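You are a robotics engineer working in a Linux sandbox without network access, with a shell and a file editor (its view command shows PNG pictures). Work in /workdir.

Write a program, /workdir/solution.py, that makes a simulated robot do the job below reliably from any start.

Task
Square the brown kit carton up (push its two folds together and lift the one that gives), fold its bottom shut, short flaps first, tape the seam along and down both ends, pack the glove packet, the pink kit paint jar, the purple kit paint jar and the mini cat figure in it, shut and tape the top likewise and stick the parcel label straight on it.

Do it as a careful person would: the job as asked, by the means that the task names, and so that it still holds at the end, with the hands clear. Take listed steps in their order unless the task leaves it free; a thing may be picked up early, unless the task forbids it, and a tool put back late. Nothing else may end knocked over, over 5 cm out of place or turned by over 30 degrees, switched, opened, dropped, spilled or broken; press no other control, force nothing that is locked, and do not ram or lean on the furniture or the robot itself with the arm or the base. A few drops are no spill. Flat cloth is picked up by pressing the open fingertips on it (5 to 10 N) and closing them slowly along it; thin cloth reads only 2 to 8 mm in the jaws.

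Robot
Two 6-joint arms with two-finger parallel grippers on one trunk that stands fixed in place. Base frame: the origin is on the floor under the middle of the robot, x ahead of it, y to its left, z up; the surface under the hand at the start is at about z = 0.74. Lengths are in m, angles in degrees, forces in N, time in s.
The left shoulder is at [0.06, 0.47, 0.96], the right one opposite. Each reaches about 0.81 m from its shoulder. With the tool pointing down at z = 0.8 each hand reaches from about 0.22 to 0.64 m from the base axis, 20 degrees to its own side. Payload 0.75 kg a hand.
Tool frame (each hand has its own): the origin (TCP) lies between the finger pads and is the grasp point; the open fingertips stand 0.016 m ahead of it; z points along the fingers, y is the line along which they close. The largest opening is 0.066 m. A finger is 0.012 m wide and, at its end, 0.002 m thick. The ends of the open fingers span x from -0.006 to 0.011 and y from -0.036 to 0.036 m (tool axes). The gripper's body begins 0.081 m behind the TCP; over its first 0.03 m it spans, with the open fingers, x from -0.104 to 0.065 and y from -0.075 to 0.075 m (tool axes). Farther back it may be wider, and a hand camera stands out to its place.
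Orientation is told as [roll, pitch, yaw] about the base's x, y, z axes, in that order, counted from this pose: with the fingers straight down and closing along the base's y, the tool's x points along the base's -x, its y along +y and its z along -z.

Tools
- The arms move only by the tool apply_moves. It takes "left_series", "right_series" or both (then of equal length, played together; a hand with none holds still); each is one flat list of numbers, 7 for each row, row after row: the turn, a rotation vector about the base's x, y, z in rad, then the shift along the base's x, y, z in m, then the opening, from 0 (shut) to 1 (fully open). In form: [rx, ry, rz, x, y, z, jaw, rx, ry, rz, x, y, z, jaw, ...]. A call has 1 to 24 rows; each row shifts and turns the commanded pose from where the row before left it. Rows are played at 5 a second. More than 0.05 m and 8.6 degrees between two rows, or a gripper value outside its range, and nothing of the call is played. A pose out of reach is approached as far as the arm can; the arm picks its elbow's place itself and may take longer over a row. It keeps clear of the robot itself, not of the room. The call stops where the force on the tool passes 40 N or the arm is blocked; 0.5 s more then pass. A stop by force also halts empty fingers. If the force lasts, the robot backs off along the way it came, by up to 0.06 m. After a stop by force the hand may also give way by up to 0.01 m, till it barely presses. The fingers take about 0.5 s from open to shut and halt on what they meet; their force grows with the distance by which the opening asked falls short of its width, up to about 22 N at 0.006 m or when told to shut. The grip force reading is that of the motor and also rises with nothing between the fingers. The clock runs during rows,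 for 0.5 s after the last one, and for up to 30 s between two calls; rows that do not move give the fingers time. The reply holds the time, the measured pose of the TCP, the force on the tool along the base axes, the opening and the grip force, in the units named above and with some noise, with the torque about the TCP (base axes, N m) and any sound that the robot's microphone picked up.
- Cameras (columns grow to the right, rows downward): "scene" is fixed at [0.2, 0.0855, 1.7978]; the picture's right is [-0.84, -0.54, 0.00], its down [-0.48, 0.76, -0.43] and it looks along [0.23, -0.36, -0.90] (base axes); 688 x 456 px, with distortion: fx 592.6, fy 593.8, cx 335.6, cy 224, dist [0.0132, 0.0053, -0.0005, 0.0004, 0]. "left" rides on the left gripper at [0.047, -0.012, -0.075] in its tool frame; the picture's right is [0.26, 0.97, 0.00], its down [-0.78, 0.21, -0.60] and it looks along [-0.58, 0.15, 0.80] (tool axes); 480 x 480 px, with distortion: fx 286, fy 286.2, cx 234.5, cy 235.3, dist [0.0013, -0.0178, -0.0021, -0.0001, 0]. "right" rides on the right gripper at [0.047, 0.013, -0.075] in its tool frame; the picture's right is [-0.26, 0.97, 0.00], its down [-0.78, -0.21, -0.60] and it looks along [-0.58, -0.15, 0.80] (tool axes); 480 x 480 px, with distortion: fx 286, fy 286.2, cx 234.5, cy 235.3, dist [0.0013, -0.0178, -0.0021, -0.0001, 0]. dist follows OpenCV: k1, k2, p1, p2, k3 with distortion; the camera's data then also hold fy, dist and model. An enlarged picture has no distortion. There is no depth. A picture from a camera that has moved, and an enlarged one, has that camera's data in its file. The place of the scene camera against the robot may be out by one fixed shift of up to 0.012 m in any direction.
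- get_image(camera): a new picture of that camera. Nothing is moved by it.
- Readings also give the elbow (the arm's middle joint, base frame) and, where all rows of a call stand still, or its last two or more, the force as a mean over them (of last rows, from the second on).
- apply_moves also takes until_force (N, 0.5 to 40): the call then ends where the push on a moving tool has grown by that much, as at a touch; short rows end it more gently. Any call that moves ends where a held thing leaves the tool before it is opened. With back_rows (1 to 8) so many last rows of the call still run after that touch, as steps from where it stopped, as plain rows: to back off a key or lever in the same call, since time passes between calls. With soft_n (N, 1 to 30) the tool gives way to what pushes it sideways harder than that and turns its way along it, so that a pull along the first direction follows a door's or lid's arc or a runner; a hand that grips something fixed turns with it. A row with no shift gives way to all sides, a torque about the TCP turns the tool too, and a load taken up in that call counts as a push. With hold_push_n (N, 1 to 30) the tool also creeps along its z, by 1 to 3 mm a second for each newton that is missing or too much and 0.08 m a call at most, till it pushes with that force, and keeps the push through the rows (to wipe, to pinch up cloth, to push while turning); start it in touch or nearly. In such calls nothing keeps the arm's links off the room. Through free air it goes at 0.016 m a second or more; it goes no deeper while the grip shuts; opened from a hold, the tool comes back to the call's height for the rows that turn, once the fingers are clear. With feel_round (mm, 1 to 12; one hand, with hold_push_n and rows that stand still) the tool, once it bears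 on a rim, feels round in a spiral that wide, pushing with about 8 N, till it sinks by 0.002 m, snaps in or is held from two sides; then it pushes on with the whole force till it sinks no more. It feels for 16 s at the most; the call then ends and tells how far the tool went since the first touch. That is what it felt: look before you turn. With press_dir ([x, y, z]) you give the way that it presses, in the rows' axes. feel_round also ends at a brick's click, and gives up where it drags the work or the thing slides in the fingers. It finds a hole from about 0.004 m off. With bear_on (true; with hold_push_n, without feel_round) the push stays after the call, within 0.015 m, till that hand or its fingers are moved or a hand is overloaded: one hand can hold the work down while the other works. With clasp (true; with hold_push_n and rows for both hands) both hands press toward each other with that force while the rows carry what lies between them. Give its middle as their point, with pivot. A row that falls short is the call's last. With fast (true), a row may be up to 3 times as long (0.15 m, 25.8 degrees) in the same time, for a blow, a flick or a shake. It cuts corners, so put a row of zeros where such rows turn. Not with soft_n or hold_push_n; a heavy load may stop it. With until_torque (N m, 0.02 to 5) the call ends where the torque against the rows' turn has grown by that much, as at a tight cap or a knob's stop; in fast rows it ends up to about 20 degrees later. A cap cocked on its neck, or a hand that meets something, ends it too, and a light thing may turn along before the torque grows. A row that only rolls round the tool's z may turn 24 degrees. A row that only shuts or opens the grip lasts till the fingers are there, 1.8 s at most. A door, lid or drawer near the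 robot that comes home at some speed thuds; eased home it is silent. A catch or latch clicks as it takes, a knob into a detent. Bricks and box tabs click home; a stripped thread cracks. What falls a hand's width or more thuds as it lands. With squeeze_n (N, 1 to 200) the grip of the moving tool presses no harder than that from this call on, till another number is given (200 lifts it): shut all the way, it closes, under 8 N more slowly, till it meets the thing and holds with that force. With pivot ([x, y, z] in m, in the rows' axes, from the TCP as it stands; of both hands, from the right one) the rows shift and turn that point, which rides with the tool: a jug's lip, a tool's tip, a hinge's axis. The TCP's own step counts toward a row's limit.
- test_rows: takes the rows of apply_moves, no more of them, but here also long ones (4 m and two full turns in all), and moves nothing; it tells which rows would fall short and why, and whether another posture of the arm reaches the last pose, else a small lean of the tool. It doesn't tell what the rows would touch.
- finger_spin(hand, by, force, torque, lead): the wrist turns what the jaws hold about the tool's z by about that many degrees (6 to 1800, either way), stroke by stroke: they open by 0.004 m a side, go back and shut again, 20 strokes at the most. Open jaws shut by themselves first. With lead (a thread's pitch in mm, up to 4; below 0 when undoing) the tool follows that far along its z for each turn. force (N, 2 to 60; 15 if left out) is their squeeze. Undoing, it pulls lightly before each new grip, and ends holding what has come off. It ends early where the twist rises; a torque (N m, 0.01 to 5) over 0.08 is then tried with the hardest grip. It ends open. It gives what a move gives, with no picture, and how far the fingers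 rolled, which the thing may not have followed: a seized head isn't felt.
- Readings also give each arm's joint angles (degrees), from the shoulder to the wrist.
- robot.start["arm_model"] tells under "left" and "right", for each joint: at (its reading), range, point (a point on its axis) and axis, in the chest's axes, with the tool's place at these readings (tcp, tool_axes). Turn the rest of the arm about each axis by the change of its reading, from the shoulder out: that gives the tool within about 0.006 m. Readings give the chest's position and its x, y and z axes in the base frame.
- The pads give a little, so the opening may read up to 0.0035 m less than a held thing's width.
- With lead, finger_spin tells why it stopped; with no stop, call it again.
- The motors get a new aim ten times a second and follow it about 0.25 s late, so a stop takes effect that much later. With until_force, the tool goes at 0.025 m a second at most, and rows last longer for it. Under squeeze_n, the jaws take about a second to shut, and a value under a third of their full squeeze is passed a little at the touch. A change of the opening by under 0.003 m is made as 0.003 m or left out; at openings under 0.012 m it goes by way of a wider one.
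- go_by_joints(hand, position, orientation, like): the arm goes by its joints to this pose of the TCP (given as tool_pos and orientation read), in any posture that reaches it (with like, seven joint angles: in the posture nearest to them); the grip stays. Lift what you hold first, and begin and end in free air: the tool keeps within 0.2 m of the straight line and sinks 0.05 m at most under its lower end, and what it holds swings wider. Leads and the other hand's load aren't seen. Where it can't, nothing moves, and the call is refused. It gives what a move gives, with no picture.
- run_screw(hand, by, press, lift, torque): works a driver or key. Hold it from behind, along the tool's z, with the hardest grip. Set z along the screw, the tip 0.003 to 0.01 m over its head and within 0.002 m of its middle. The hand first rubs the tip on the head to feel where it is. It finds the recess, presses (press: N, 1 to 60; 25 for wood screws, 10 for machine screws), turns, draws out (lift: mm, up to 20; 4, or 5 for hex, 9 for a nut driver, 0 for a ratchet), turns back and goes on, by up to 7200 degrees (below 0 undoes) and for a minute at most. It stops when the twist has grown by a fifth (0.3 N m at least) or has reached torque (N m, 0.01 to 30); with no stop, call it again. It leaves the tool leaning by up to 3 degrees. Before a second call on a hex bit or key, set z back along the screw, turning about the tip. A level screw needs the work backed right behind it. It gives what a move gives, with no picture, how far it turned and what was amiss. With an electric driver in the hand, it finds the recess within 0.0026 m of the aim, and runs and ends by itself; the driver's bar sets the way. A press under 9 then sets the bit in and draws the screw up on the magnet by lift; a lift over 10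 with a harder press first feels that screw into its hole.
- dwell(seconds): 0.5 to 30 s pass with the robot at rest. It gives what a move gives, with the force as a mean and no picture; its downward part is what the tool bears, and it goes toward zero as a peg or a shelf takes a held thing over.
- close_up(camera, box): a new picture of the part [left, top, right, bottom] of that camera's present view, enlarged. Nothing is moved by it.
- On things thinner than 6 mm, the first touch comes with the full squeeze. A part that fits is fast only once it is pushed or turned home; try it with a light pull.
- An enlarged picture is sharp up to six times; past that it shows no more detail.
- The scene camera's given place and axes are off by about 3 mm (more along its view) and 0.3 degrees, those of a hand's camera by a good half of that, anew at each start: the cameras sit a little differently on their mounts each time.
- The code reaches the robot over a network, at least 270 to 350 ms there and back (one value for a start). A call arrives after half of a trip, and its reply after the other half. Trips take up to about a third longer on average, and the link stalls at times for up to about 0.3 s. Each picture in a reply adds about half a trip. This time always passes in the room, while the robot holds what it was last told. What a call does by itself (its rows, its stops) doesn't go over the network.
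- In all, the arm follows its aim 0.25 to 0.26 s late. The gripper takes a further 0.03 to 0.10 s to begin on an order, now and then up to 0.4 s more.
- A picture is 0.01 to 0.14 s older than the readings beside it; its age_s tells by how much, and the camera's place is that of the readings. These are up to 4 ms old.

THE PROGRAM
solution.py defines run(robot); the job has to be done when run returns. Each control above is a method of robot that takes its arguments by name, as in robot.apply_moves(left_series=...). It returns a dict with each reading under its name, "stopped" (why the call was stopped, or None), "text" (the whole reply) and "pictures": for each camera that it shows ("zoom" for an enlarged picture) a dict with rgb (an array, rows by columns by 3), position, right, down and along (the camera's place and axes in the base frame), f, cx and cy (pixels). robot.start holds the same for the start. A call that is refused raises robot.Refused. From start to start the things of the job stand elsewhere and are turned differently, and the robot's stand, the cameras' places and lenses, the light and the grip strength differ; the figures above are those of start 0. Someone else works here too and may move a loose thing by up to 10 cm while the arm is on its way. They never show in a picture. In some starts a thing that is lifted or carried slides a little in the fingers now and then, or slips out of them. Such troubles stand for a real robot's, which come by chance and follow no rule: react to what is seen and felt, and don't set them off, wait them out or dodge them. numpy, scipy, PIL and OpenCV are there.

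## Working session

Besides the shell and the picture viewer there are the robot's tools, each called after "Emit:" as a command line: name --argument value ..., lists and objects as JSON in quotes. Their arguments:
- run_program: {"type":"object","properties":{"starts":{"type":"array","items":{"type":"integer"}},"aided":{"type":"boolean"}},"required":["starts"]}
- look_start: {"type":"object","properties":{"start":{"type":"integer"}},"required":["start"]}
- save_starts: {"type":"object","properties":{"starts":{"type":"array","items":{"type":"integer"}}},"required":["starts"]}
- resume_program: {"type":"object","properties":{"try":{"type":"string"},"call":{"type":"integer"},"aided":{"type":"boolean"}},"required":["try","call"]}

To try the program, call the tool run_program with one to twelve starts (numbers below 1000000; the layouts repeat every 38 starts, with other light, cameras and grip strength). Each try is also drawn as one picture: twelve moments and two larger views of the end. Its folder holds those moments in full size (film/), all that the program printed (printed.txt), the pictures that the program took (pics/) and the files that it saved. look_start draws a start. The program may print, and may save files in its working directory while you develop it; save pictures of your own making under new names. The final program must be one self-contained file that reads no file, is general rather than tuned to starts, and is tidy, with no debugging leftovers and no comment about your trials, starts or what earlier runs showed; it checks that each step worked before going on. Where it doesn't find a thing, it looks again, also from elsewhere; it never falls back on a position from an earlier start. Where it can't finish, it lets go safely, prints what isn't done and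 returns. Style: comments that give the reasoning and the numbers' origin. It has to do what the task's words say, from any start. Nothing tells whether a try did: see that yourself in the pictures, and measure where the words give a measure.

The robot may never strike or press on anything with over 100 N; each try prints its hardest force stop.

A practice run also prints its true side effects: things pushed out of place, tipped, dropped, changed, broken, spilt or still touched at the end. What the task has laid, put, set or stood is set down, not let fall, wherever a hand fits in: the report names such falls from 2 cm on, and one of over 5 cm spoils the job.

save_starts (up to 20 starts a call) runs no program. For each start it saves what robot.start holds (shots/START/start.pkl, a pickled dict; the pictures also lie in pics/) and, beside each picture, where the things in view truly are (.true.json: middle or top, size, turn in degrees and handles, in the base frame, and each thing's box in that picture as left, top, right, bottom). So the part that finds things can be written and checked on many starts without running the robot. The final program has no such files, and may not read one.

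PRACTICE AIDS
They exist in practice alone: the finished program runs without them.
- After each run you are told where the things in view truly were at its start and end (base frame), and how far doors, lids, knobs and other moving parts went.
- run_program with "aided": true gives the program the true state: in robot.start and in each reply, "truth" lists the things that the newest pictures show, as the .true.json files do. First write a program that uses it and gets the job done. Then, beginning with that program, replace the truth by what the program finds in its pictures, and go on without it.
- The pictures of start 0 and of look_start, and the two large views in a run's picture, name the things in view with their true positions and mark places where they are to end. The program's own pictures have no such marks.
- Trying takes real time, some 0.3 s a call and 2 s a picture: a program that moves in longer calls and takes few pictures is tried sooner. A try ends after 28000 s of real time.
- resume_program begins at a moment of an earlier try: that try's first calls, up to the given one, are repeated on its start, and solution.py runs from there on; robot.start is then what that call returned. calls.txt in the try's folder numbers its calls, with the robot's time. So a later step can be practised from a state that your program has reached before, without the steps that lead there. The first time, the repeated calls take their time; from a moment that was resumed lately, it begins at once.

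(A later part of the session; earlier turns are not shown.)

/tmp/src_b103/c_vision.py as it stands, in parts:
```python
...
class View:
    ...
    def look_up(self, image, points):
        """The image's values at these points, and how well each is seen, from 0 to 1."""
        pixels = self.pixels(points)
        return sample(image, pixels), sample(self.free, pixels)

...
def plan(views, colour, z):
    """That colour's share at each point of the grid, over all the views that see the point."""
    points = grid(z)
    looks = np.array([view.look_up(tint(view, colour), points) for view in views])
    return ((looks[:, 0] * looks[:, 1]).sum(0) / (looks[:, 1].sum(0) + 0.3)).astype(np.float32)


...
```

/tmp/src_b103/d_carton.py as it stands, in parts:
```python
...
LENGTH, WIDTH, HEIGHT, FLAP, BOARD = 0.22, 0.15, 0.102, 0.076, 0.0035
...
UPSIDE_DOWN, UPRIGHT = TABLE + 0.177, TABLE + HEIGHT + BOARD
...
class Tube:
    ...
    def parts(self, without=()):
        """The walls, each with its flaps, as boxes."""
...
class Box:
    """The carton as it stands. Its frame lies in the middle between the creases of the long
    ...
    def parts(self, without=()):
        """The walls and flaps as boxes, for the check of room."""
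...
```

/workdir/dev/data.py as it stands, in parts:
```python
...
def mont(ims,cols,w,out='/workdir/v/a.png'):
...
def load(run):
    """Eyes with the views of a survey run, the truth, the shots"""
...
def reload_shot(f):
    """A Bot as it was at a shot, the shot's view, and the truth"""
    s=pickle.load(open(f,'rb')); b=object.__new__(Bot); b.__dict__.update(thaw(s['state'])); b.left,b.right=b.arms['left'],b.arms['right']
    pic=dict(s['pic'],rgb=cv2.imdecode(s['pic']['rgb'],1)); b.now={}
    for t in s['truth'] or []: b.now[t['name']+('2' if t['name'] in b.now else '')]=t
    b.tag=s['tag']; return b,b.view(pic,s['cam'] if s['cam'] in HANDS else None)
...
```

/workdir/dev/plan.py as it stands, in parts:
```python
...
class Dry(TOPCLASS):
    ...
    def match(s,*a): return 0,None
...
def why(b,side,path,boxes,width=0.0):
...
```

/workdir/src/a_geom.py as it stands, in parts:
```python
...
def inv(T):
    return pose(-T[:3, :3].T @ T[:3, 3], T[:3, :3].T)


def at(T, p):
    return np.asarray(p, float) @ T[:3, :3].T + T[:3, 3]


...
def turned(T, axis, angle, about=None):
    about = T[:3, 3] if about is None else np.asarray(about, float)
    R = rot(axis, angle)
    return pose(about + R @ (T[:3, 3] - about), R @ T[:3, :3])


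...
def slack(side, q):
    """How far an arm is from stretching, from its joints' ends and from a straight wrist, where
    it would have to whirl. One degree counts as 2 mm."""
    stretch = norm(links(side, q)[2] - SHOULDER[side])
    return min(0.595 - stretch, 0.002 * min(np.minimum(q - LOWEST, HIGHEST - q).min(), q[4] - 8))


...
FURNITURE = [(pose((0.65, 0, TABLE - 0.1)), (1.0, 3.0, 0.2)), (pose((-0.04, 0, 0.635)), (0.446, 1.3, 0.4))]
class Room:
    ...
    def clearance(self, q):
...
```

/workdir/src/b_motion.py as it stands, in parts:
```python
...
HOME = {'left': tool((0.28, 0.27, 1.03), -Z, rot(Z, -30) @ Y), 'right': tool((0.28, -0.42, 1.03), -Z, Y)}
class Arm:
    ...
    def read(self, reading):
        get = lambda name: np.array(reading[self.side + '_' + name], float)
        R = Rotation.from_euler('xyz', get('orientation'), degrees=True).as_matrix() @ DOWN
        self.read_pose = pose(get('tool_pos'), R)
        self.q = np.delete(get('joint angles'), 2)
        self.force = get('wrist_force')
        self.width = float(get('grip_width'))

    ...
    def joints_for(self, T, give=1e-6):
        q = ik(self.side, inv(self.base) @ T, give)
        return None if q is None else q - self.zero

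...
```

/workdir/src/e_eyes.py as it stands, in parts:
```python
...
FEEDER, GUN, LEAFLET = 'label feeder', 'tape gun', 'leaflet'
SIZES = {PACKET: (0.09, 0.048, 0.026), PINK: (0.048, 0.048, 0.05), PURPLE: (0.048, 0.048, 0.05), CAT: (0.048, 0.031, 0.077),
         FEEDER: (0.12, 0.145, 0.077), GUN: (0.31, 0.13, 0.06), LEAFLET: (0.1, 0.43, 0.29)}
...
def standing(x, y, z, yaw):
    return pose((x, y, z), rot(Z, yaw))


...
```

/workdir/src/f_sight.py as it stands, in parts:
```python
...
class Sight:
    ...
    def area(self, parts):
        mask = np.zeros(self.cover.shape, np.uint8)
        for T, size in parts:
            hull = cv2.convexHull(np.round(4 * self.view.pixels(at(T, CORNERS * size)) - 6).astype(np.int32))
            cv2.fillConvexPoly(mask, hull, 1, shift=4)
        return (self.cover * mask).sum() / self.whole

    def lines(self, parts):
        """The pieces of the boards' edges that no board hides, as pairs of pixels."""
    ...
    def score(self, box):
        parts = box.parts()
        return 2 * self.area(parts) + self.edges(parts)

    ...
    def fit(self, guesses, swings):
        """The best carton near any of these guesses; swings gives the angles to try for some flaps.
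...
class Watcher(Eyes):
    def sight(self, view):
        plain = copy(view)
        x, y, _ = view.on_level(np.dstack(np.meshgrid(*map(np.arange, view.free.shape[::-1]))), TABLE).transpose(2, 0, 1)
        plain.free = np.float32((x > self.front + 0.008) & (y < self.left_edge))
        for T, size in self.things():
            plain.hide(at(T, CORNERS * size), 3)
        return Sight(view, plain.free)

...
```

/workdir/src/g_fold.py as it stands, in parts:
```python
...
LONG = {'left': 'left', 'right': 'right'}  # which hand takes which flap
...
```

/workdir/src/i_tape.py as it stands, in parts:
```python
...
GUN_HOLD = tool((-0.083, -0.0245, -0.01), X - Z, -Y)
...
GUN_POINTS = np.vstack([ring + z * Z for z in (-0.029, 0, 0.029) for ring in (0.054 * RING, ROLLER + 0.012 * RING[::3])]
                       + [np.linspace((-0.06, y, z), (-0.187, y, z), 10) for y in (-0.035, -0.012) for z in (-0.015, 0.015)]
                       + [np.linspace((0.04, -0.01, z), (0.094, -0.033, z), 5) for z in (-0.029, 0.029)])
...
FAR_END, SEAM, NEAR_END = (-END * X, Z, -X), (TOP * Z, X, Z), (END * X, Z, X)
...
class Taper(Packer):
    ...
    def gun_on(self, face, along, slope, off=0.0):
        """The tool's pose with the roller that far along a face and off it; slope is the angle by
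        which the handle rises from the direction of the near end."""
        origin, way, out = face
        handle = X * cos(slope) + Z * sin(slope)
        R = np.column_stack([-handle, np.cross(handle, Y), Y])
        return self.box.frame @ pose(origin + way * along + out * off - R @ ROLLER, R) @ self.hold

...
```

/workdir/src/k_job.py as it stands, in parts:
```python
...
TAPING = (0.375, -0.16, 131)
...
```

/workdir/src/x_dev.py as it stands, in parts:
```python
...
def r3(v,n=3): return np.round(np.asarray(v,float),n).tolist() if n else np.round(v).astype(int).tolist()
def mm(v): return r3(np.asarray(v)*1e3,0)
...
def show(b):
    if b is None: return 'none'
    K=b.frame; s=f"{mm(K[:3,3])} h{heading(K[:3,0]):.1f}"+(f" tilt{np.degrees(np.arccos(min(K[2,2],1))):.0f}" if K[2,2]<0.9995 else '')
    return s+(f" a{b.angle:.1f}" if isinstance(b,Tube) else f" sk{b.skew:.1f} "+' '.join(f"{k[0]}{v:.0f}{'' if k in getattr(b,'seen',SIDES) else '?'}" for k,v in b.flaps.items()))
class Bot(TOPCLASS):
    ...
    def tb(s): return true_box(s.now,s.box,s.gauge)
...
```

```bash
cd /workdir; cat /tmp/b3.py; cat dev/data.py; cat dev/lib.py | head -30; ls runs/107_start12/shot_04* runs/107_start35/shot_04*
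```

```text
exec(open('/workdir/dev/lib.py').read())
ims=[]
for a in sys.argv[1:]:
    f='/workdir/runs/'+a.replace('/','/shot_')+'.pkl'
    b,v=reload_shot(f); T=b.tb(); s=b.sight(v); r=s.fit(*(([Tube(b.box.frame,a) for a in (2,88)],()) if isinstance(b.box,Tube) else ([b.box],LONG))); sc=s.score(r); T.frame=standing(*T.frame[:2,3],r.frame[2,3],heading(T.frame[:3,0]))
    print(a,f'fit {sc:.2f} {s.area(r.parts()):.2f} true {s.score(T):.2f} {s.area(T.parts()):.2f} | prior',show(b.box),'| true',show(T))
    im=np.clip(v.rgb,0,255).astype(np.uint8); cv2.polylines(im,list(np.round(s.lines(r.parts())).astype(np.int32)),False,(0,255,0),1)
    ims+=[im,cv2.resize(128+250*s.cover,v.free.shape[::-1]),60+250*s.steps]
mont(ims,3,440)
import glob,json,os,time
def shots(run): return [pickle.load(open(f,'rb')) for f in sorted(glob.glob(f'/workdir/runs/{run}/shot_*.pkl'))]
def mont(ims,cols,w,out='/workdir/v/a.png'):
    ims=[cv2.resize(np.clip(i,0,255).astype(np.uint8),(w,int(i.shape[0]*w/i.shape[1])),interpolation=cv2.INTER_AREA) for i in ims]
    ims=[np.dstack([i]*3) if i.ndim==2 else i for i in ims]
    rows=[ims[k:k+cols] for k in range(0,len(ims),cols)]; o=[]
    for r in rows:
        R_=np.zeros((max(i.shape[0] for i in r),cols*w,3),np.uint8)
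        for k,i in enumerate(r): R_[:i.shape[0],k*w:(k+1)*w]=i
        o.append(R_)
    cv2.imwrite(out,np.vstack(o)[...,::-1])
def load(run):
    """Eyes with the views of a survey run, the truth, the shots"""
    start=int(run.split('start')[1]); st=pickle.load(open(f'/workdir/shots/{start}/start.pkl','rb')) if start<38 else None
    class R: pass
    R.start=st; b=Eyes(R); S=shots(run); T={}
    for s in S:
        for t in s['truth'] or []: T[t['name']+(str(t['centre']) if 'jar' in t['name'] else '')]=t
    def view(s):
        for h in HANDS: b.arms[h].q=s['q'][h]; b.arms[h].width=s['w'][h]
        v=b.view(s['pic'],s['cam'] if s['cam'] in HANDS else None); v.tag=s['tag']; return v
    return b,view,S,T
RUNS=[os.path.basename(d) for d in sorted(glob.glob('/workdir/runs/079_*'),key=lambda d:int(d.split('start')[1]))]
def calibrated(run):
    b,view,S,T=load(run); c=pickle.load(open(f'/workdir/runs/{run}/cal.pkl','rb'))
    for h in HANDS: b.arms[h].__dict__.update(c['arms'][h])
    b.__dict__.update(c['own']); F={}
    for k,t in T.items():
        if 'centre' in t and 'yaw' in t: F[k]=c['gauge']@pose(t['centre'],rot(Z,t['yaw']))
    return b,[view(s) for s in S],F
def rect(v,K,z,half,n=160,im=None):
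    a=np.linspace(-half,half,n); x,y=np.meshgrid(a,-a); P_=at(K,np.stack([x,y,0*x+z],-1)); c,w=v.look_up(v.rgb if im is None else im,P_)
    return c*(0.4+0.6*(w[...,None] if c.ndim==3 else w)),w.mean()
def reload_shot(f):
    """A Bot as it was at a shot, the shot's view, and the truth"""
    s=pickle.load(open(f,'rb')); b=object.__new__(Bot); b.__dict__.update(thaw(s['state'])); b.left,b.right=b.arms['left'],b.arms['right']
    pic=dict(s['pic'],rgb=cv2.imdecode(s['pic']['rgb'],1)); b.now={}
    for t in s['truth'] or []: b.now[t['name']+('2' if t['name'] in b.now else '')]=t
    b.tag=s['tag']; return b,b.view(pic,s['cam'] if s['cam'] in HANDS else None)
def dots(v,P_,c=(0,255,0),im=None,r=1):
    im=np.clip(v.rgb,0,255).astype(np.uint8).copy() if im is None else im
    for p in v.pixels(P_).reshape(-1,2): cv2.circle(im,tuple(int(x) for x in np.clip(np.round(p),-9,9999)),r,c,-1)
    return im
import glob as _g
for _f in sorted(_g.glob('/workdir/src/[a-x]_*.py')): exec(compile(open(_f).read(),_f,'exec'))
np.set_printoptions(precision=3,suppress=True,linewidth=170)
exec(open('/workdir/dev/data.py').read())
runs/107_start12/shot_0419.pkl
runs/107_start12/shot_0428.pkl
runs/107_start12/shot_0438.pkl
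runs/107_start12/shot_0446.pkl
runs/107_start12/shot_0447.pkl
runs/107_start12/shot_0456.pkl
runs/107_start12/shot_0464.pkl
runs/107_start12/shot_0472.pkl
runs/107_start12/shot_0473.pkl
runs/107_start12/shot_0481.pkl
runs/107_start12/shot_0490.pkl
runs/107_start35/shot_0405.pkl
runs/107_start35/shot_0409.pkl
runs/107_start35/shot_0417.pkl
runs/107_start35/shot_0485.pkl
runs/107_start35/shot_0489.pkl
```

```bash
cd /workdir; cat > /tmp/b4.py <<'E'
exec(open('/workdir/dev/lib.py').read())
ims=[]
for a in sys.argv[1:]:
    f='/workdir/runs/'+a.replace('/','/shot_')+'.pkl'
    b,v=reload_shot(f); T=b.tb(); s=b.sight(v); r=s.fit([b.box],dict.fromkeys(LONG,range(30,91,4))); sc=s.score(r)
    print(a,f'fit {sc:.2f} {s.area(r.parts()):.2f} true {s.score(T):.2f} {s.area(T.parts()):.2f} |',show(r))
    im=np.clip(v.rgb,0,255).astype(np.uint8); raw=im.copy(); cv2.polylines(im,list(np.round(s.lines(r.parts())).astype(np.int32)),False,(0,255,0),1)
    ims+=[raw,im]
mont(ims,4,400)
E
python3 /tmp/b4.py 107_start12/0419 107_start35/0485
```

```text
107_start12/0419 fit 2.76 0.76 true 2.53 0.77 | [395, -135, 917] h124.0 sk2.0 n102 f97 l52 r37
107_start35/0485 fit 2.82 0.90 true 2.60 0.89 | [392, -159, 917] h122.0 sk2.5 n101 f97 l90 r58
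```

View /workdir/v/a.png

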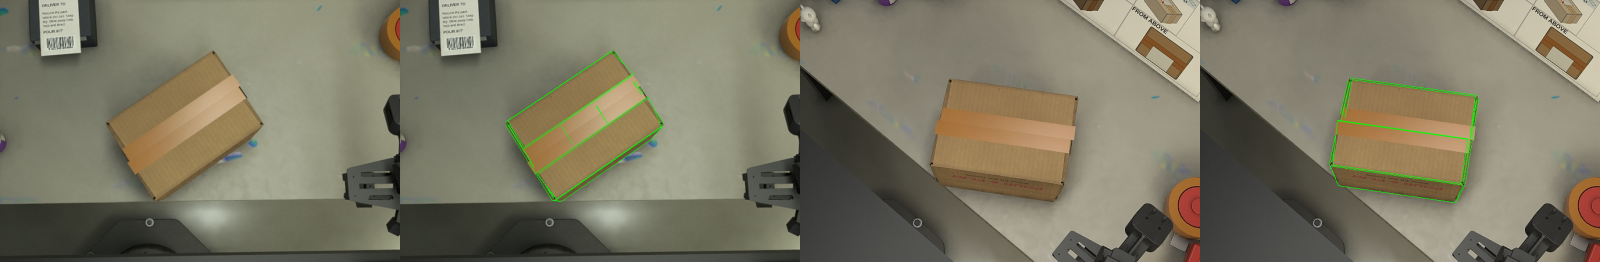

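```bash
cd /workdir; grep -h " tape " runs/09*/log.txt runs/10*/log.txt -H | grep -v flat | sed 's/runs.//; s/.log.txt//; s/ S [-0-9,]* S/ S/' | cut -c1-110; cat dev/plan.py; sed -n '/^def fk/,$p' src/a_geom.py | head -150
```

```text
090_start7:486 tape  F -35 -26 -9 17 S -100 -83 -67 -50 -25 0 27 35 53 62 80 97 S N S 40 S 14 22 39 56 74 S sn
090_start7:TROUBLE seal_bottom Trouble('the tape does not stick to the seam') seal_bottom>seal>tape>tape>tape_
091_start7:416 tape  F -35 -26 -0 17 S -84 -67 -42 -25 -8 9 27 44 62 80 S N 3 | lat,rot [-6, -1] [0, 3]
091_start7:TROUBLE seal_bottom Trouble('the tape does not stick to the near end') seal_bottom>seal>tape>tape>t
092_start7:397 tape  F -34 -25 -7 F snap-52 -25 -16 2 F snap-52 -25 -16 11 F | lat,rot [-8, 1] [0, 7]
092_start7:TROUBLE seal_bottom Trouble('the tape does not stick to the end of the carton') seal_bottom>seal>ta
093_start7:459 tape  F -31 -24 -3 S -99 -82 -58 -41 -25 -8 9 35 53 71 88 S N -5 -12 -33 N -24 N -31 -17 N -31 
093_start7:TROUBLE seal_bottom Trouble('the tape does not stick to the end of the carton') seal_bottom>seal>ta
094_start7:409 tape  F -31 -24 -3 17 S -74 -58 -41 -25 -8 18 35 53 71 88 S N -5 -12 -33 N snap125 | lat,rot [-
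098_start7:712 tape  F
098_start7:TROUBLE seal_top Trouble('the tape does not stick to the end of the carton') seal_top>seal>tape>tap
102_start7:651 check tape ok [2, 2, 1]
102_start7:730 tape  F -52 snap-38 -38 -31 -10 10 S -91 -66 -33 -16 0 0 27 44 62 80 97 S N -5 -26 -40 N snap12
103_start1:443 check tape ok [1, 1, 1]
103_start1:526 tape  F -38 -24 -3 S -99 -82 -66 -41 -25 -8 18 35 53 71 88 106 S N -5 -40 | lat,rot [-15, -4] [
103_start12:268 check tape ok [1, 0, 1]
103_start12:330 tape  F
103_start12:TROUBLE seal_bottom Trouble('the tape does not stick to the end of the carton') seal_bottom>seal>t
103_start35:220 check tape ok [2, 2, 1]
103_start35:296 tape  F -38 -24 -3 S -99 -82 -66 -33 -25 -8 18 27 44 71 88 106 S N -5 -19 -40 | lat,rot [-3, -
103_start5:251 check tape ok [0, 0, 1]
103_start5:329 tape  F -31 -24 -3 17 S -82 -58 -50 -25 -8 9 35 53 71 88 106 S N -5 -12 -33 | lat,rot [-4, -5] 
103_start6:201 check tape ok [-2, 0, 1]
103_start6:263 tape  F
103_start6:TROUBLE seal_bottom Trouble('the tape does not stick to the end of the carton') seal_bottom>seal>ta
103_start8:315 check tape ok [-3, -2, 0]
103_start8:396 tape  F -31 -17 4 24 S -82 -66 -41 -25 -8 18 35 53 71 88 115 S N -5 -12 -40 N snap125 | lat,rot
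103_start8:634 check tape ok [-4, -1, 0]
103_start8:710 tape  F -52 -45 snap-31 -31 -17 -3 17 S -82 -66 -50 -33 -8 0 27 44 62 80 97 S N snap125 | lat,r
107_start0:TROUBLE seal_bottom Trouble('the tape does not hold') seal_bottom>seal>insist 
107_start12:409 tape  F -24,-10,4 S N -5 | lat,rot [-3, -5] [9, 6]
107_start12:TROUBLE seal_bottom Trouble('the tape does not hold') seal_bottom>seal>insist 
107_start2:TROUBLE seal_bottom Trouble('the tape does not hold') seal_bottom>seal>insist 
107_start35:306 tape  F -38,-24,-3 S | lat,rot [0, -1] [9, 2]
107_start35:390 tape  F -31,-24,-3,17 S | lat,rot [3, -1] [8, 4]
107_start35:469 tape  F -38,-24,-3,17 S | lat,rot [1, -1] [7, 3]
107_start35:553 tape  F -38,-24,-3,17 S N | lat,rot [0, -1] [7, 3]
"""kinematic stand-in: Dry(start) has the true layout and perfect arms"""
exec(open('/workdir/dev/lib.py').read())
import sys,traceback,copy
DB=pickle.load(open('/workdir/dev/db.pkl','rb')); FRICTION[:]=0; SAG[:]=0
class Fake:
    class Refused(Exception): pass
    def __init__(s,start):
        s.start=pickle.load(open(f'/workdir/shots/{start}/start.pkl','rb')); s.rd=dict(s.start); s.n=s.rows=0; s.cmd={}; s.hold=0.002
        for h in HANDS: s.put(h,HOME[h]); s.start.update({k:v for k,v in s.rd.items() if k!='pictures'})
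    def put(s,h,T):
        q=ik(h,T); s.cmd[h]=T
        if q is not None: s.rd[h+'_joint angles']=list(np.insert(q,2,0))
        s.rd[h+'_tool_pos']=list(T[:3,3]); s.rd[h+'_orientation']=Rotation.from_matrix(T[:3,:3]@DOWN.T).as_euler('xyz',degrees=True)
    def reply(s): s.n+=1; return dict(s.rd,text='',stopped=None,pictures={})
    def apply_moves(s,left_series=None,right_series=None,**k):
        s.rows+=len(left_series or right_series)//7
        for h,r in (('left',left_series),('right',right_series)):
            if r:
                T=s.cmd[h]
                for row in np.reshape(r,(-1,7)): T=pose(T[:3,3]+row[3:6],Rotation.from_rotvec(row[:3]).as_matrix()@T[:3,:3])
                s.put(h,T); s.rd[h+'_grip_width']=max(row[6]*0.066,s.hold if 'squeeze_n' in k or s.rd[h+'_grip_width']==s.hold else 0)
        return s.reply()
    def __getattr__(s,n): return lambda **k:s.reply()
class Dry(TOPCLASS):
    def __init__(s,start):
        F=Fake(start); st=pickle.load(open(f'/workdir/shots/{start}/start.pkl','rb')); R=copy.copy(F.start)
        s.mk=None; F.start=st; TOPCLASS.__init__(s,F)
        for h in HANDS: s.arms[h].read(F.rd); s.arms[h].restart()
        d=DB[start]; s.places=dict(d['places']); s.box=Tube(d['flat']); s.front,s.left_edge=d['edges'] or (0.25,0.42)
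        s.places.setdefault(LEAFLET,standing(0.68,-0.25,TABLE,0)); s.places.setdefault(GUN,standing(0.52,-0.64,0.769,5)); s.notes=[]; s.start=start
    def ck(s,n): pass
    def lower(s,sides,*a,**k): return s.arms[list(sides)[0]].tcp[2,3]-0.006
    def pin_ledge(s,w,h): K=s.box.frame; TOPCLASS.pin_ledge(s,w,h); s.box.frame=K; return 0
    def roll(s,face,along,slope,off):
        TOPCLASS.roll(s,face,along,slope,off); return ['rip'] if off<0 else []
    def sight_gun(s): return 1
    def match(s,*a): return 0,None
    def look_down(s,*a): pass
    def tape_down(s,*a): TOPCLASS.tape_down(s,*a); return True
    def feel_table(s,*a): TOPCLASS.feel_table(s,*a); return 0
    def check_place(s,side,name): return np.eye(4)
    def report(s,t): raise Trouble(t)
    def check_pinch(s,side): pass
    def find_box(s,*a,**k): s.go_home(*HANDS); return True
    def find_again(s,name): raise Trouble('find again '+name)
    def rate(s,*a,**k): s.found=TOPCLASS.rate(s,*a,**k); return s.found
    def best(s,side,make,*a,**k):
        o=TOPCLASS.best(s,side,make,*a,**k); s.rate(side,[make(*o)],*a[1:4]); s.notes.append(f"{sys._getframe(1).f_code.co_name[:6]}.{side[0]}{s.found[0]*1e3:.0f}"); s.way=o; return o
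    def pick(s,side,name,T):
        s.robot.hold=SIZES[name][1]; s.notes.append(f"{side[0]}:{name[:3]}{np.degrees(np.arccos(min(1,-T[2,2]))):.0f}"); return TOPCLASS.pick(s,side,name,T)
    def take_gun(s): s.robot.hold=0.022; TOPCLASS.take_gun(s)
    def return_gun(s): TOPCLASS.return_gun(s); s.robot.hold=0.002
    def release(s,*a): s.robot.hold=0.002; return TOPCLASS.release(s,*a)
def each(f,starts=None):
    from multiprocessing import Pool
    global _f; _f=f
    with Pool(2) as p:
        for line in p.imap(_one,starts or [int(a) for a in sys.argv[1:]] or range(38)): print(line,flush=True)
def _one(start):
    b=Dry(start); t0=time.time()
    try: r=_f(b) or ''
    except Trouble as e: r=f'TROUBLE {e} in '+'>'.join(f.name for f in traceback.extract_tb(e.__traceback__)[2:])
    return f"{start} {' '.join(b.notes)} {r} [{b.robot.n} calls {b.robot.rows} rows {time.time()-t0:.0f}s]"
def why(b,side,path,boxes,width=0.0):
    arm=b.arms[side]; out=[]
    for T in path:
        q=arm.joints_for(T)
        if q is None: out.append('ik'); continue
        R=b.room(side,[],width); pts=at(T,R.points); g=[gap(pts,[x]) for x in boxes]; k=int(np.argmin(g))
        w=R.points[np.argmin([gap(p[None],[boxes[k]]) for p in pts])]
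        out.append(f"s{slack(side,q)*1e3:.0f} a{R.clearance(q)*1e3:.0f} g{g[k]*1e3:.0f}#{k-len(boxes)}{mm(w)} q{r3(q,0)}")
    return '\n   '.join(out)
def fk(side, q):
    return links(side, q)[0]


def ik(side, T, give=1e-6):
    """The joint angles for the tool pose T, or None if the arm would miss it by more than give.
    The wrist is always bent the same way, since rows can't take it through its straight pose."""
    w = T[:3, 3] - HAND * T[:3, 2] - SHOULDER[side]
    out = np.hypot(w[0], w[1])
    c = np.clip((w @ w - UPPER_ARM ** 2 - FOREARM ** 2) / (2 * UPPER_ARM * FOREARM), -1, 0.97)
    lean = heading([w[2], out]) - heading([UPPER_ARM + FOREARM * c, FOREARM * np.sqrt(1 - c * c)])
    lean = min(lean, HIGHEST[1] + CRANK - 1e-6)
    fore = vec(w[2] - UPPER_ARM * cos(lean), out - UPPER_ARM * sin(lean))
    pitch = heading(fore) % 360
    M = (rot(Z, heading(w)) @ rot(Y, pitch)).T @ T[:3, :3]
    wrist = heading(M[:, 2]), np.degrees(np.arccos(np.clip(M[2, 2], -1, 1))), heading([-M[2, 0], M[2, 1]])
    q = vec(heading(w), lean - CRANK, pitch - lean + CRANK, *wrist) * MIRROR[side]
    return q if abs(norm(fore) - FOREARM) < give and (q >= LOWEST).all() and (q <= HIGHEST).all() else None


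# ---------------------------------------------------------------- room to move
# The hand is taken as points on a few solids, measured in the scene camera's pictures and
# checked against the gripper's given size. Everything else is taken as boxes.


def solid(near, far, step=0.009):
    """Points on the skin between two rectangles (z, x from, x to, y from, y to) across the tool."""
    points = []
    count = int(abs(near[0] - far[0]) / step) + 2
    for k, (z, x0, x1, y0, y1) in enumerate(np.linspace(near, far, count)):
        xs, ys = (np.linspace(a, b, int(abs(b - a) / step) + 2) for a, b in ((x0, x1), (y0, y1)))
        points += [(x, y, z) for x in xs for y in ys if k in (0, count - 1) or x in (x0, x1) or y in (y0, y1)]
    return np.array(points)


FINGER = np.vstack([solid((0.016, -0.0015, 0.008, 0, 0.002), (-0.04, -0.023, 0.022, 0, 0.022)),
                    solid((-0.048, -0.023, 0.022, 0, 0.023), (-0.081, -0.022, 0.014, 0, 0.028), 0.014)])
PALM = np.vstack([solid((-0.081, -0.028, 0.01, -0.075, 0.075), (-0.106, -0.028, 0.01, -0.075, 0.075), 0.012),
                  solid((-0.083, -0.035, 0.02, -0.03, 0.03), (-0.2, -0.025, 0.025, -0.03, 0.03), 0.018),
                  solid((-0.097, -0.104, -0.075, -0.022, 0.022), (-0.135, -0.095, -0.03, -0.022, 0.022), 0.014)])
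LENS = solid((-0.072, 0.043, 0.06, 0.005, 0.024), (-0.092, 0.04, 0.065, 0.005, 0.024), 0.01)
LINK_RADIUS = 0.045


def hand_points(side, width):
    """The gripper in the tool's frame, with the fingers that far apart."""
    finger = FINGER + Y * width / 2
    return np.vstack([finger, finger * vec(1, -1, 1), PALM, LENS * vec(1, 1 if side == 'right' else -1, 1)])


def link_points(side, q):
    """Points along the middle of the upper arm and the forearm."""
    _, elbow, wrist, _ = links(side, q)
    return np.vstack([np.linspace(SHOULDER[side], elbow, 7), np.linspace(elbow, wrist, 10)])


def gap(points, boxes):
    """The least distance from the points to boxes given as (pose, size); below 0 inside one."""
    least = 0.1
    middle = points.mean(0)
    spread = np.sqrt(((points - middle) ** 2).sum(1).max())
    for T, size in boxes:
        half = np.asarray(size) / 2
        if (np.abs((middle - T[:3, 3]) @ T[:3, :3]) - half).max() - spread < least:
            d = np.abs((points - T[:3, 3]) @ T[:3, :3]) - half
            d = d[d.max(1) < max(least, 0)]
            if len(d):
                least = min(least, (np.linalg.norm(np.maximum(d, 0), axis=1) + np.minimum(d.max(1), 0)).min())
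    return least


def slack(side, q):
    """How far an arm is from stretching, from its joints' ends and from a straight wrist, where
    it would have to whirl. One degree counts as 2 mm."""
    stretch = norm(links(side, q)[2] - SHOULDER[side])
    return min(0.595 - stretch, 0.002 * min(np.minimum(q - LOWEST, HIGHEST - q).min(), q[4] - 8))


# The table, at its largest, and the arms' platform.
FURNITURE = [(pose((0.65, 0, TABLE - 0.1)), (1.0, 3.0, 0.2)), (pose((-0.04, 0, 0.635)), (0.446, 1.3, 0.4))]


class Room:
    """What one arm has to keep clear of: the furniture, some boxes and the other arm."""

    def __init__(self, arm, other, boxes, width, beside=None):
        self.arm, self.boxes = arm, FURNITURE + list(boxes)
        self.points = np.vstack([hand_points(arm.side, width), arm.load])
        track = [other.aim] if beside is None else [other.joints_for(T) for T in beside]
        points = np.vstack([hand_points(other.side, other.width), other.load])
        self.hand = cKDTree(np.vstack([at(other.true_pose(q), points) for q in track]))
        self.limb = cKDTree(np.vstack([link_points(other.side, q + other.zero) for q in track]))

    def clearance(self, q):
        points = at(self.arm.true_pose(q), self.points)
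        limb = link_points(self.arm.side, q + self.arm.zero)
        near = lambda tree, some: tree.query(some, distance_upper_bound=0.15)[0].min()
        # Both arms may be out of place, so they keep 8 mm more from each other than from things.
        arms = min(near(self.hand, points[::4]), near(self.limb, limb) - 2 * LINK_RADIUS,
                   min(near(self.limb, points[::4]), near(self.hand, limb)) - LINK_RADIUS) - 0.008
        return min(arms, gap(points, self.boxes), gap(limb[4:], self.boxes) - LINK_RADIUS)

    def route(self, start, goal):
        """Joint angles to pass on the way, found by growing a random tree from either end."""
        ends = [(q, self.clearance(q)) for q in (start, goal)]

        def free(a, b):
            count = int(np.abs(b - a).max() / 2.5) + 2
            for k in sorted(range(1, count + 1), key=lambda k: -(k & -k)):
                q = a + (b - a) * k / count
                # 25 mm in the open, less where the way begins or ends close to something.
                need = min([0.025] + [had - 0.003 + 0.001 * np.abs(q - end).max() for end, had in ends])
                if self.clearance(q) < need:
                    return False
            return True

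        if free(start, goal):
            return [goal]
        random = np.random.default_rng(0)
        trees = [[start]], [[goal]]
        for n in range(400):
            scatter = min(6 + n / 4, 35)
            via = start + (goal - start) * random.uniform(-0.1, 1.1)
            via = via + scatter * (random.normal(size=6) * vec(0.6, 0.6, 0.6, 1, 1, 1) - vec(0, 0.6, 0, 0, 0, 0))
            via = np.clip(via, np.maximum(LOWEST, vec(-175, -80, 20, -175, 12, -175)), HIGHEST - 5)
            if self.clearance(via) < 0.025:
                continue
            joined = []
            for tree in trees:
                nearest = sorted(tree[1:], key=lambda way: np.abs(way[-1] - via).sum())[:2]
                joined.append(next((way for way in tree[:1] + nearest if free(way[-1], via)), None))
            if all(way is not None for way in joined):
                return joined[0][1:] + [via] + joined[1][::-1]
            for tree, way in zip(trees, joined):
                if way is not None:
                    tree.append(way + [via])
        raise Trouble(f'the {self.arm.side} hand finds no free way')
```

```bash
cd /workdir; cat > /tmp/p9.py <<'E'
exec(open('/workdir/dev/plan.py').read())
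b=Dry(0); b.places={LEAFLET:b.places[LEAFLET]}; print(mm(b.places[LEAFLET][:3,3]),SIZES[LEAFLET])
b.hold=turned(GUN_HOLD,Y,-3); b.right.load=at(inv(b.hold),GUN_POINTS); b.homes=HOME
def room(x,y,h,z,slope,end):
    b.box=Box(standing(x,y,z,h))
    path=[b.gun_on(FAR_END,-0.055,slope,0.025),b.gun_on(FAR_END,-0.055,slope,-0.02),b.gun_on(FAR_END,0.05,slope,-0.02),b.gun_on(SEAM,-0.1,110,0.025),b.gun_on(SEAM,-0.1,80,0),b.gun_on(SEAM,end,80,0)]
    tr=[b.right.joints_for(T) for T in path]
    if any(q is None for q in tr) or np.abs(np.diff(tr,axis=0)).max()>100: return -1
    R=b.room('right',[],0.022,[HOME['left']])
    return min(min(slack('right',q),R.clearance(q)) for q in tr)
for h in range(-20,170,15):
    out=[]
    for y in (-0.08,-0.16,-0.24):
        for x in (0.33,0.38,0.43,0.48):
            ok=[s for s in (165,158,150,142,135,128) if min(room(x,y,h,z,s,-0.04) for z in (UPSIDE_DOWN,UPRIGHT))>0.015]
            full=ok and min(room(x,y,h,z,ok[0],0.11) for z in (UPSIDE_DOWN,UPRIGHT))>0.015
            out.append(f"{ok[0]}{'*' if full else ' '}" if ok else '  . ')
        out.append('|')
    print(f'{h:4d}',*out,flush=True)
E
OMP_NUM_THREADS=1 python3 /tmp/p9.py; grep -n "LOWEST\|^HIGHEST" src/a_geom.py | head -3
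```

```text
[670, -367, 740] (0.1, 0.43, 0.29)
 -20   .    .    .    .  |   .    .    .    .  |   .    .    .    .  |
  -5   .    .    .    .  |   .    .    .    .  |   .    .    .    .  |
  10   .    .    .    .  |   .    .    .    .  |   .    .    .    .  |
  25   .    .    .    .  |   .    .    .    .  |   .    .    .    .  |
  40   .    .    .    .  |   .    .    .    .  |   .    .    .    .  |
  55   .    .    .    .  |   .    .    .    .  |   .    .    .    .  |
  70   .    .    .    .  |   .    .    .    .  |   .  135* 135  135  |
  85   .    .    .    .  | 135* 135  135  135  | 135* 135* 135* 135* |
 100 135  135  135  135  | 135* 135* 135* 135  | 135* 135* 135* 135* |
 115 135* 135* 135  135  | 135* 135* 135* 135* | 135* 135* 135* 135* |
 130 135* 135* 135*   .  | 135* 135* 135*   .  | 135* 135* 135*   .  |
 145 135*   .    .    .  | 135*   .    .    .  | 135*   .    .    .  |
 160   .    .    .    .  |   .    .    .    .  |   .    .    .    .  |
123:LOWEST = vec(-175, -104, 2, -175, -105, -175)
124:HIGHEST = vec(175, 70, 178, 175, 126, 175)
157:    return q if abs(norm(fore) - FOREARM) < give and (q >= LOWEST).all() and (q <= HIGHEST).all() else None
```

```bash
cd /workdir; join <(awk '{print $1,$(NF-NF+4),$5,$6,$7,$8}' runs/107_start12/moves.txt | sed 's/.*\( R\[[^w]*w[0-9.]*\).*/&/' | python3 -c "
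import sys,re
for l in open('runs/107_start12/moves.txt'):
    m=re.match(r'(\d+) .* (R\[.*?\]w[\d.]+)',l); print(m[1],m[2].replace(', ',','))
" | sort) <(sed 's/, /,/g' runs/107_start12/rolls.txt | sort) | awk '($1>=341&&$1<=352)||($1>=394&&$1<=402)' | cut -c1-100; ls runs/103_start5/ | grep -v shot_ | head -30
```

```text
342 R[1,0,-4]w22.0 F -52 15 [-58,0,15] in hand [0,3,0] [1,3,-8] box [-1,0,0]
343 R[4,-11,-3]w22.3 F -52 -18 [-68,1,1] in hand [0,3,3] [4,13,-7] box [0,0,0]
344 R[3,-7,-4]w23.2 F -45 -18 [-65,-1,0] in hand [0,4,5] [5,20,-9] box [0,0,0]
345 R[2,-7,-4]w23.2 F -38 -18 [-59,1,0] in hand [0,3,6] [6,21,-8] box [0,0,0]
346 R[1,-7,-5]w23.2 F -31 -18 [-51,0,1] in hand [0,3,6] [5,23,-8] box [0,0,0]
347 R[2,-6,-5]w23.2 F -24 -18 ['rip'] [-43,-3,0] in hand [0,4,6] [5,22,-10] box [0,0,0]
348 R[2,-7,-5]w23.2 F -17 -18 [-37,-1,1] in hand [0,3,6] [5,22,-9] box [0,0,0]
349 R[1,-7,-5]w23.2 F -10 -18 ['rip'] [-29,2,0] in hand [-1,3,6] [5,22,-6] box [0,0,0]
350 R[2,-7,-6]w23.2 F -3 -18 [-22,2,0] in hand [-1,3,6] [5,21,-6] box [0,0,0]
351 R[1,-6,-6]w23.2 F 4 -18 ['rip'] [-16,-1,1] in hand [0,3,6] [5,23,-9] box [0,0,0]
352 R[1,-2,-4]w23.2 F 24 -18 [10,-1,-6] in hand [0,3,6] [5,21,-7] box [0,0,0]
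394 R[-4,3,-11]w22.0 N -5 12 [-14,4,13] in hand [-1,2,0] [3,-2,-4] box [0,1,0]
395 R[-6,4,-9]w22.0 N -5 0 [-11,3,3] in hand [0,2,0] [4,-2,-5] box [0,1,0]
396 R[-9,5,-9]w22.1 N -5 -6 [-13,5,6] in hand [0,2,-2] [2,-8,-4] box [0,1,0]
397 R[-13,6,-8]w22.1 N -5 -12 [-12,6,5] in hand [0,2,-2] [1,-8,-4] box [0,1,0]
398 R[-7,3,-7]w23.2 N -5 -18 ['rip'] [-17,9,3] in hand [2,-1,-5] [-2,-18,1] box [-1,1,0]
399 R[-7,4,-9]w23.6 N -12 -22 [-29,10,2] in hand [2,-1,-7] [-3,-23,2] box [-1,1,0]
400 R[-6,3,-8]w23.6 N -19 -22 [-33,9,1] in hand [2,-1,-7] [-3,-22,2] box [-1,1,0]
401 R[-6,3,-6]w23.6 N -26 -22 [-40,9,2] in hand [2,0,-7] [-2,-23,1] box [-1,1,0]
402 R[-6,3,-5]w23.6 N -33 -22 [-47,12,2] in hand [2,-1,-7] [-2,-22,4] box [-1,1,0]
calls.txt
ck_clear_table.pkl
ck_shut_bottom.pkl
ck_square_up.pkl
ck_survey.pkl
cks.txt
film
film.png
log.txt
pics
printed.txt
solution.py
```

```bash
cd /workdir; cat > /tmp/p10.py <<'E'
exec(open('/workdir/dev/plan.py').read())
b=Dry(0); b.places={LEAFLET:b.places[LEAFLET]}
b.hold=turned(GUN_HOLD,Y,-3); b.right.load=at(inv(b.hold),GUN_POINTS); b.homes=HOME
R=b.room('right',[],0.022,[HOME['left']])
def room(x,y,h,z,face,slope):
    b.box=Box(standing(x,y,z,h))
    path=[b.gun_on(face,-0.055,slope,0.025),b.gun_on(face,-0.055,slope,-0.02),b.gun_on(face,0.03,slope,0.012)]
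    tr=[b.right.joints_for(T) for T in path]
    if any(q is None for q in tr) or np.abs(np.diff(tr,axis=0)).max()>100: return -1
    return min(min(slack('right',q),R.clearance(q)) for q in tr)
for h in range(110,185,10):
    out=[]
    for y in (-0.08,-0.16,-0.24):
        for x in (0.33,0.38,0.43,0.48):
            n=[s for s in (-5,5,10,15,20,25,31) if min(room(x,y,h,z,NEAR_END,s) for z in (UPSIDE_DOWN,UPRIGHT))>0.008]
            f=[s for s in (150,142,135,128,121) if min(room(x,y,h,z,FAR_END,s) for z in (UPSIDE_DOWN,UPRIGHT))>0.008]
            out.append(f"{n[0] if n else '.':>2}/{f[0] if f else '.':<3}")
        out.append('|')
    print(f'{h:4d}',*out,flush=True)
b.box=Box(standing(*TAPING[:2],UPRIGHT,TAPING[2]))
for s in (25,15): print(why(b,'right',[b.gun_on(NEAR_END,a,s,0) for a in (0.03,-0.055)],FURNITURE,0.022))
print(why(b,'right',[b.gun_on(FAR_END,a,145,0) for a in (0.03,-0.055)],FURNITURE,0.022))
E
OMP_NUM_THREADS=1 python3 /tmp/p10.py
```

```text
 110  ./142  ./142  ./142  ./142 |  ./142  ./142  ./142  ./142 |  ./142  ./142  ./142  ./142 |
 120  ./142  ./142  ./142  ./142 |  ./142  ./142  ./142  ./142 | 31/142 25/142 25/142 20/142 |
 130  ./142  ./142  ./142  ./.   |  ./142 25/142 25/142 25/.   |  ./142 25/142 25/128 25/.   |
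 140  ./142  ./135  ./.    ./.   |  ./142 31/135 25/.   25/.   |  ./142 31/128 25/.   25/.   |
 150  ./128  ./.   25/.   25/.   |  ./128  ./.   25/.   25/.   |  ./128  ./.   25/.   25/.   |
 160  ./.    ./.   25/.   25/.   |  ./.    ./.   25/.   25/.   |  ./.    ./.   25/.   25/.   |
 170  ./.    ./.   31/.   25/.   |  ./.    ./.   31/.   25/.   |  ./.    ./.   31/.   25/.   |
 180  ./.    ./.   31/.   25/.   |  ./.    ./.   31/.   25/.   |  ./.    ./.   31/.   25/.   |
s43 a55 g88#-1[152, 47, 111] q[95, 45, 60, -70, 94, 35]
   s35 a22 g22#-1[10, 75, -81] q[95, 52, 63, -69, 90, 45]
s28 a55 g65#-1[10, 75, -81] q[97, 55, 52, -75, 99, 30]
   s13 a-20 g-20#-1[10, 75, -81] q[97, 63, 52, -74, 97, 38]
s64 a55 g93#-2[59, -71, 94] q[-10, 38, 76, 65, 83, -48]
   s47 a8 g8#-2[59, -71, 94] q[-10, 46, 78, 67, 79, -58]
```

```bash
cd /workdir; sed -n '1,135p' src/c_vision.py
```

```text
# ---------------------------------------------------------------- cameras


def nudge(p, about=np.zeros(3)):
    """A small correction: a shift p[:3] in mm and a turn p[3:] in degrees about a point."""
    R = spin(p[3:])
    return pose(p[:3] / 1000 + about - R @ about, R)


def camera_pose(picture):
    axes = np.column_stack([picture[name] for name in ('right', 'down', 'along')])
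    return pose(picture['position'], Rotation.from_matrix(axes).as_matrix())


class View:
    """A picture freed of distortion, with the camera's pose as the robot gave it."""

    def __init__(self, picture):
        f = picture['f']
        self.K = np.array([[f, 0, picture['cx']], [0, picture.get('fy', f), picture['cy']], [0, 0, 1]])
        rgb = np.asarray(picture['rgb'], np.float32)
        if picture.get('dist') is not None:
            rgb = cv2.undistort(rgb, self.K, np.array(picture['dist'], float))
        self.rgb = rgb
        self.given = self.T = camera_pose(picture)
        self.side = self.q = None  # the hand that carries the camera, and its arm's joint angles
        self.free = np.ones(rgb.shape[:2], np.float32)  # 0 where the robot hides the room
        self.colours = self.light = self.scale = None
        self.tints = {}

    def pixels(self, points, T=None):
        local = at(inv(self.T if T is None else T), points)
        return (local[..., :2] / np.maximum(local[..., 2:], 0.005)) * np.diag(self.K)[:2] + self.K[:2, 2]

    def rays(self, pixels):
        xy = (np.asarray(pixels, float) - self.K[:2, 2]) / np.diag(self.K)[:2]
        return np.concatenate([xy, np.ones(xy.shape[:-1] + (1,))], -1) @ self.T[:3, :3].T

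    def on_level(self, pixels, z):
        rays = self.rays(pixels)
        return self.T[:3, 3] + rays * ((z - self.T[2, 3]) / rays[..., 2:])

    def hide(self, points, margin=6):
        """Marks the convex hull of these points as hidden."""
        hull = cv2.convexHull(np.clip(self.pixels(points), -3000, 3000).astype(np.int32))
        cv2.fillConvexPoly(self.free, hull, 0)
        cv2.polylines(self.free, [hull], True, 0, 2 * margin)

    def hide_balls(self, points, radius):
        depths = at(inv(self.T), points)[:, 2]
        for pixel, depth in zip(np.clip(self.pixels(points), -3000, 3000).astype(int).tolist(), depths):
            if depth > radius + 0.01:
                cv2.circle(self.free, pixel, int(self.K[0, 0] * radius / depth) + 1, 0, -1)

    def look_up(self, image, points):
        """The image's values at these points, and how well each is seen, from 0 to 1."""
        pixels = self.pixels(points)
        return sample(image, pixels), sample(self.free, pixels)

    def balance(self):
        """Gives the colours as logarithms, relative to the grey table: brightness, red against
        green and blue against green. That takes out each camera's exposure and colour cast."""
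        logs = np.log(cv2.GaussianBlur(self.rgb, (0, 0), 0.7) + 6) @ np.float32([[1 / 3, 1, 0], [1 / 3, -1, -1], [1 / 3, 0, 1]])
        values, seen = self.look_up(logs, grid(TABLE)[24:-24:2, :-48:2])
        values = values[seen > 0.99] if (seen > 0.99).sum() > 50 else logs.reshape(-1, 3)
        grey = values[(np.abs(values[:, 1] - 0.02) < 0.16) & (np.abs(values[:, 2] + 0.06) < 0.16) & (values[:, 0] > 3.9)]
        self.colours = logs - np.median(grey if len(grey) > 20 else values, 0)
        self.light = self.colours[..., 0].copy()
        self.scale = self.K[0, 0] / max(self.T[2, 3] - TABLE, 0.15) / 1.2  # pixels to a metre, roughly


def grid(z):
    """Points 4 mm apart on a level over the table, as far as the hands reach."""
    x, y = np.meshgrid(np.arange(0.152, 0.82, 0.004), np.arange(-0.84, 0.58, 0.004), indexing='ij')
    return np.stack([x, y, np.full_like(x, z)], -1)


def sample(image, pixels):
    """The image's values at pixels given as a table; 0 beyond its border."""
    pixels = np.asarray(pixels, np.float32)
    return cv2.remap(image, pixels[..., 0], pixels[..., 1], cv2.INTER_LINEAR)


def finger_points(width):
    """The corners of each finger in the tool's frame: a thin triangle, 12 mm wide at its end."""
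    return [np.array([[x, sign * (width / 2 + y), z] for z, xs, ys in ((0.016, (-0.006, 0.008), (0, 0.003)),
                                                                       (-0.06, (-0.024, 0.024), (0, 0.022)))
                      for x in xs for y in ys]) for sign in (-1, 1)]


def edge_points(edges, step=0.008):
    """Points along edges (from, to), each with a second point that gives the edge's direction."""
    rows = []
    for a, b in edges:
        a, b = np.asarray(a, float), np.asarray(b, float)
        count = max(2, int(norm(b - a) / step))
        rows += [(p, p + 0.002 * unit(b - a)) for p in a + np.outer((np.arange(count) + 0.5) / count, b - a)]
    return np.array(rows)


def find_steps(view, image, points, reach, least):
    """Looks across each edge, within reach pixels, for where the image falls most steeply.

    Seen from the camera, an edge runs with its bright side on the left. Gives which points had
    such a step, the pixels where it lies and the edges' normals in the picture."""
    here, ahead = view.pixels(points[:, 0]), view.pixels(points[:, 1])
    along = (ahead - here) / np.maximum(np.linalg.norm(ahead - here, axis=1, keepdims=True), 1e-9)
    normal = np.column_stack([-along[:, 1], along[:, 0]])
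    offsets = np.arange(-reach - 2, reach + 2.1, 0.5)
    line = here[:, None] + offsets[None, :, None] * normal[:, None]
    profile = np.mean([sample(image, line + k * along[:, None]) for k in (-1.5, 0, 1.5)], 0)
    profile = ndimage.gaussian_filter1d(profile, 1.5, axis=1)
    free = ndimage.minimum_filter1d(sample(view.free, line), 9, axis=1)[:, 3:-3] > 0.99
    fall = np.where(free, profile[:, :-6] - profile[:, 6:], 0)
    best = np.argmax(fall[:, 1:-1] * (1 - 0.3 * (offsets[4:-4] / reach) ** 2), axis=1) + 1
    a, b, c = (fall[np.arange(len(best)), best + k] for k in (-1, 0, 1))
    found = (b > least) & (b >= a) & (b >= c) & (a > 0) & (c > 0) & free[:, free.shape[1] // 2]
    offset = offsets[3:-3][best] + 0.25 * (a - c) / np.minimum(a - 2 * b + c, -1e-9)
    return found, here + offset[:, None] * normal, normal


# Hue (the angle of blue against red, both taken against green), its tolerance, and the
# strength from which it counts in full; measured on the things themselves.
HUES = {'brown': (-55, 22, 0.27), 'pink': (28, 14, 0.35), 'purple': (61, 14, 0.35), 'blue': (145, 22, 0.45),
        'red': (-3, 12, 0.6), 'orange': (-56, 18, 0.75)}


def tint(view, name):
    """How much each pixel is of that colour, from 0 to 1."""
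    if name not in view.tints:
        light, red, blue = np.moveaxis(view.colours, -1, 0)
        strength = np.hypot(red, blue)
        if name in ('light', 'white'):
            image = np.clip(0.6 + light if name == 'light' else light / 0.25, 0, 1) * np.clip(2 - strength / 0.2, 0, 1)
        elif name == 'relief':  # grey with shading, as opposed to the even table
```

```bash
cd /workdir; cat > /tmp/b5.py <<'E'
exec(open('/workdir/dev/lib.py').read())
seen={}
for f in sorted(glob.glob('/workdir/runs/10[2-7]_*/shot_*.pkl')):
    s=pickle.load(open(f,'rb'))
    if s['cam']!='scene' or not s['truth'] or 'box' not in s['state']: continue
    try: b,v=reload_shot(f)
    except Exception as e: continue
    if not isinstance(b.box,Box): continue
    T=b.tb()
    if T is None or not all(n in T.seen for n in LONG) or T.frame[2,2]<0.99: continue
    k=(f.split('/')[3],round(min(T.flaps[n] for n in LONG)/45),round(T.frame[2,3],1),v.scale>700)
    if k[1]<1 or k in seen: continue
    seen[k]=1
    xs=np.arange(-0.1,0.101,0.002)
    band=lambda ys:v.look_up(v.colours,at(T.frame,np.array([[(x,y,BOARD) for x in xs] for y in ys])))
    (i,w),(o,_)=band([-0.017,-0.013,0.013,0.017]),band([-0.036,-0.032,0.032,0.036])
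    d=(i.mean(0)-o.mean(0))[:100].reshape(10,10,3).mean(1)
    print(k[0][:12],f.split('_')[-1][:4],k[1]*45,k[2],f'w{w.mean():.1f}','light',r3([d[:,0].min(),d[:,0].max()],2),'red',r3([d[:,1].min(),d[:,1].max()],2),'sum',r3([(d[:,0]+d[:,1]).min(),(d[:,0]+d[:,1]).max()],2))
E
python3 /tmp/b5.py
```

```text
102_start7 0647 45 0.8 w1.0 light [-0.83, -0.07] red [-0.1, 0.0] sum [-0.84, -0.08]
102_start7 0670 90 0.8 w0.4 light [-0.01, 0.01] red [-0.0, 0.01] sum [0.0, 0.01]
103_start1 0438 45 0.9 w0.6 light [-0.1, 1.06] red [-0.1, 0.01] sum [-0.09, 1.02]
103_start1 0463 90 0.9 w0.4 light [-0.67, 0.14] red [-0.1, 0.02] sum [-0.73, 0.16]
103_start1 0527 90 0.9 w0.0 light [-0.45, 0.51] red [-0.1, 0.17] sum [-0.41, 0.63]
103_start35 0217 45 0.9 w1.0 light [-1.08, -0.17] red [-0.1, 0.0] sum [-1.14, -0.17]
103_start35 0237 90 0.9 w0.7 light [-0.02, 0.01] red [-0.0, 0.0] sum [-0.02, 0.01]
103_start35 0297 90 0.9 w0.8 light [0.07, 0.39] red [0.04, 0.23] sum [0.12, 0.54]
103_start5 0249 45 0.9 w1.0 light [-1.42, -0.2] red [-0.13, 0.0] sum [-1.44, -0.2]
103_start5 0270 90 0.9 w0.4 light [-0.37, 0.01] red [-0.11, 0.0] sum [-0.48, 0.01]
103_start5 0330 90 0.9 w0.5 light [-0.21, 0.37] red [-0.03, 0.2] sum [-0.01, 0.56]
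103_start8 0312 45 0.9 w1.0 light [-1.24, -0.1] red [-0.08, 0.0] sum [-1.28, -0.11]
103_start8 0333 90 0.9 w0.4 light [-0.09, 0.21] red [-0.06, 0.07] sum [-0.03, 0.21]
103_start8 0629 45 0.8 w1.0 light [-1.07, 0.13] red [-0.33, 0.0] sum [-1.35, 0.11]
103_start8 0652 90 0.8 w0.4 light [-0.05, 0.29] red [-0.05, 0.07] sum [-0.03, 0.29]
104_start6 0198 45 0.9 w1.0 light [-1.46, -0.2] red [-0.12, -0.01] sum [-1.52, -0.2]
106_start8 0737 90 0.8 w0.8 light [-0.1, 0.38] red [-0.01, 0.16] sum [0.06, 0.47]
107_start0 0343 45 0.9 w1.0 light [-1.24, -0.14] red [-0.07, 0.02] sum [-1.24, -0.14]
107_start0 0360 45 0.9 w1.0 light [-1.05, -0.1] red [-0.08, 0.03] sum [-1.02, -0.1]
107_start12 0320 45 0.9 w1.0 light [-0.5, -0.09] red [-0.11, -0.01] sum [-0.57, -0.1]
107_start12 0419 90 0.9 w1.0 light [-0.0, 0.35] red [-0.02, 0.12] sum [0.12, 0.33]
107_start12 0502 90 0.9 w1.0 light [-0.01, 0.34] red [-0.02, 0.13] sum [0.12, 0.32]
107_start2 0297 45 0.9 w1.0 light [-1.25, -0.22] red [-0.05, 0.01] sum [-1.27, -0.21]
107_start2 0314 45 0.9 w1.0 light [-1.05, -0.18] red [-0.02, 0.01] sum [-1.04, -0.17]
107_start35 0236 45 0.9 w1.0 light [-1.04, -0.16] red [-0.1, -0.0] sum [-1.07, -0.16]
107_start35 0323 90 0.9 w1.0 light [-0.09, 0.22] red [0.03, 0.16] sum [0.07, 0.25]
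107_start35 0554 90 0.9 w1.0 light [-0.08, 0.2] red [0.03, 0.15] sum [0.07, 0.23]
```

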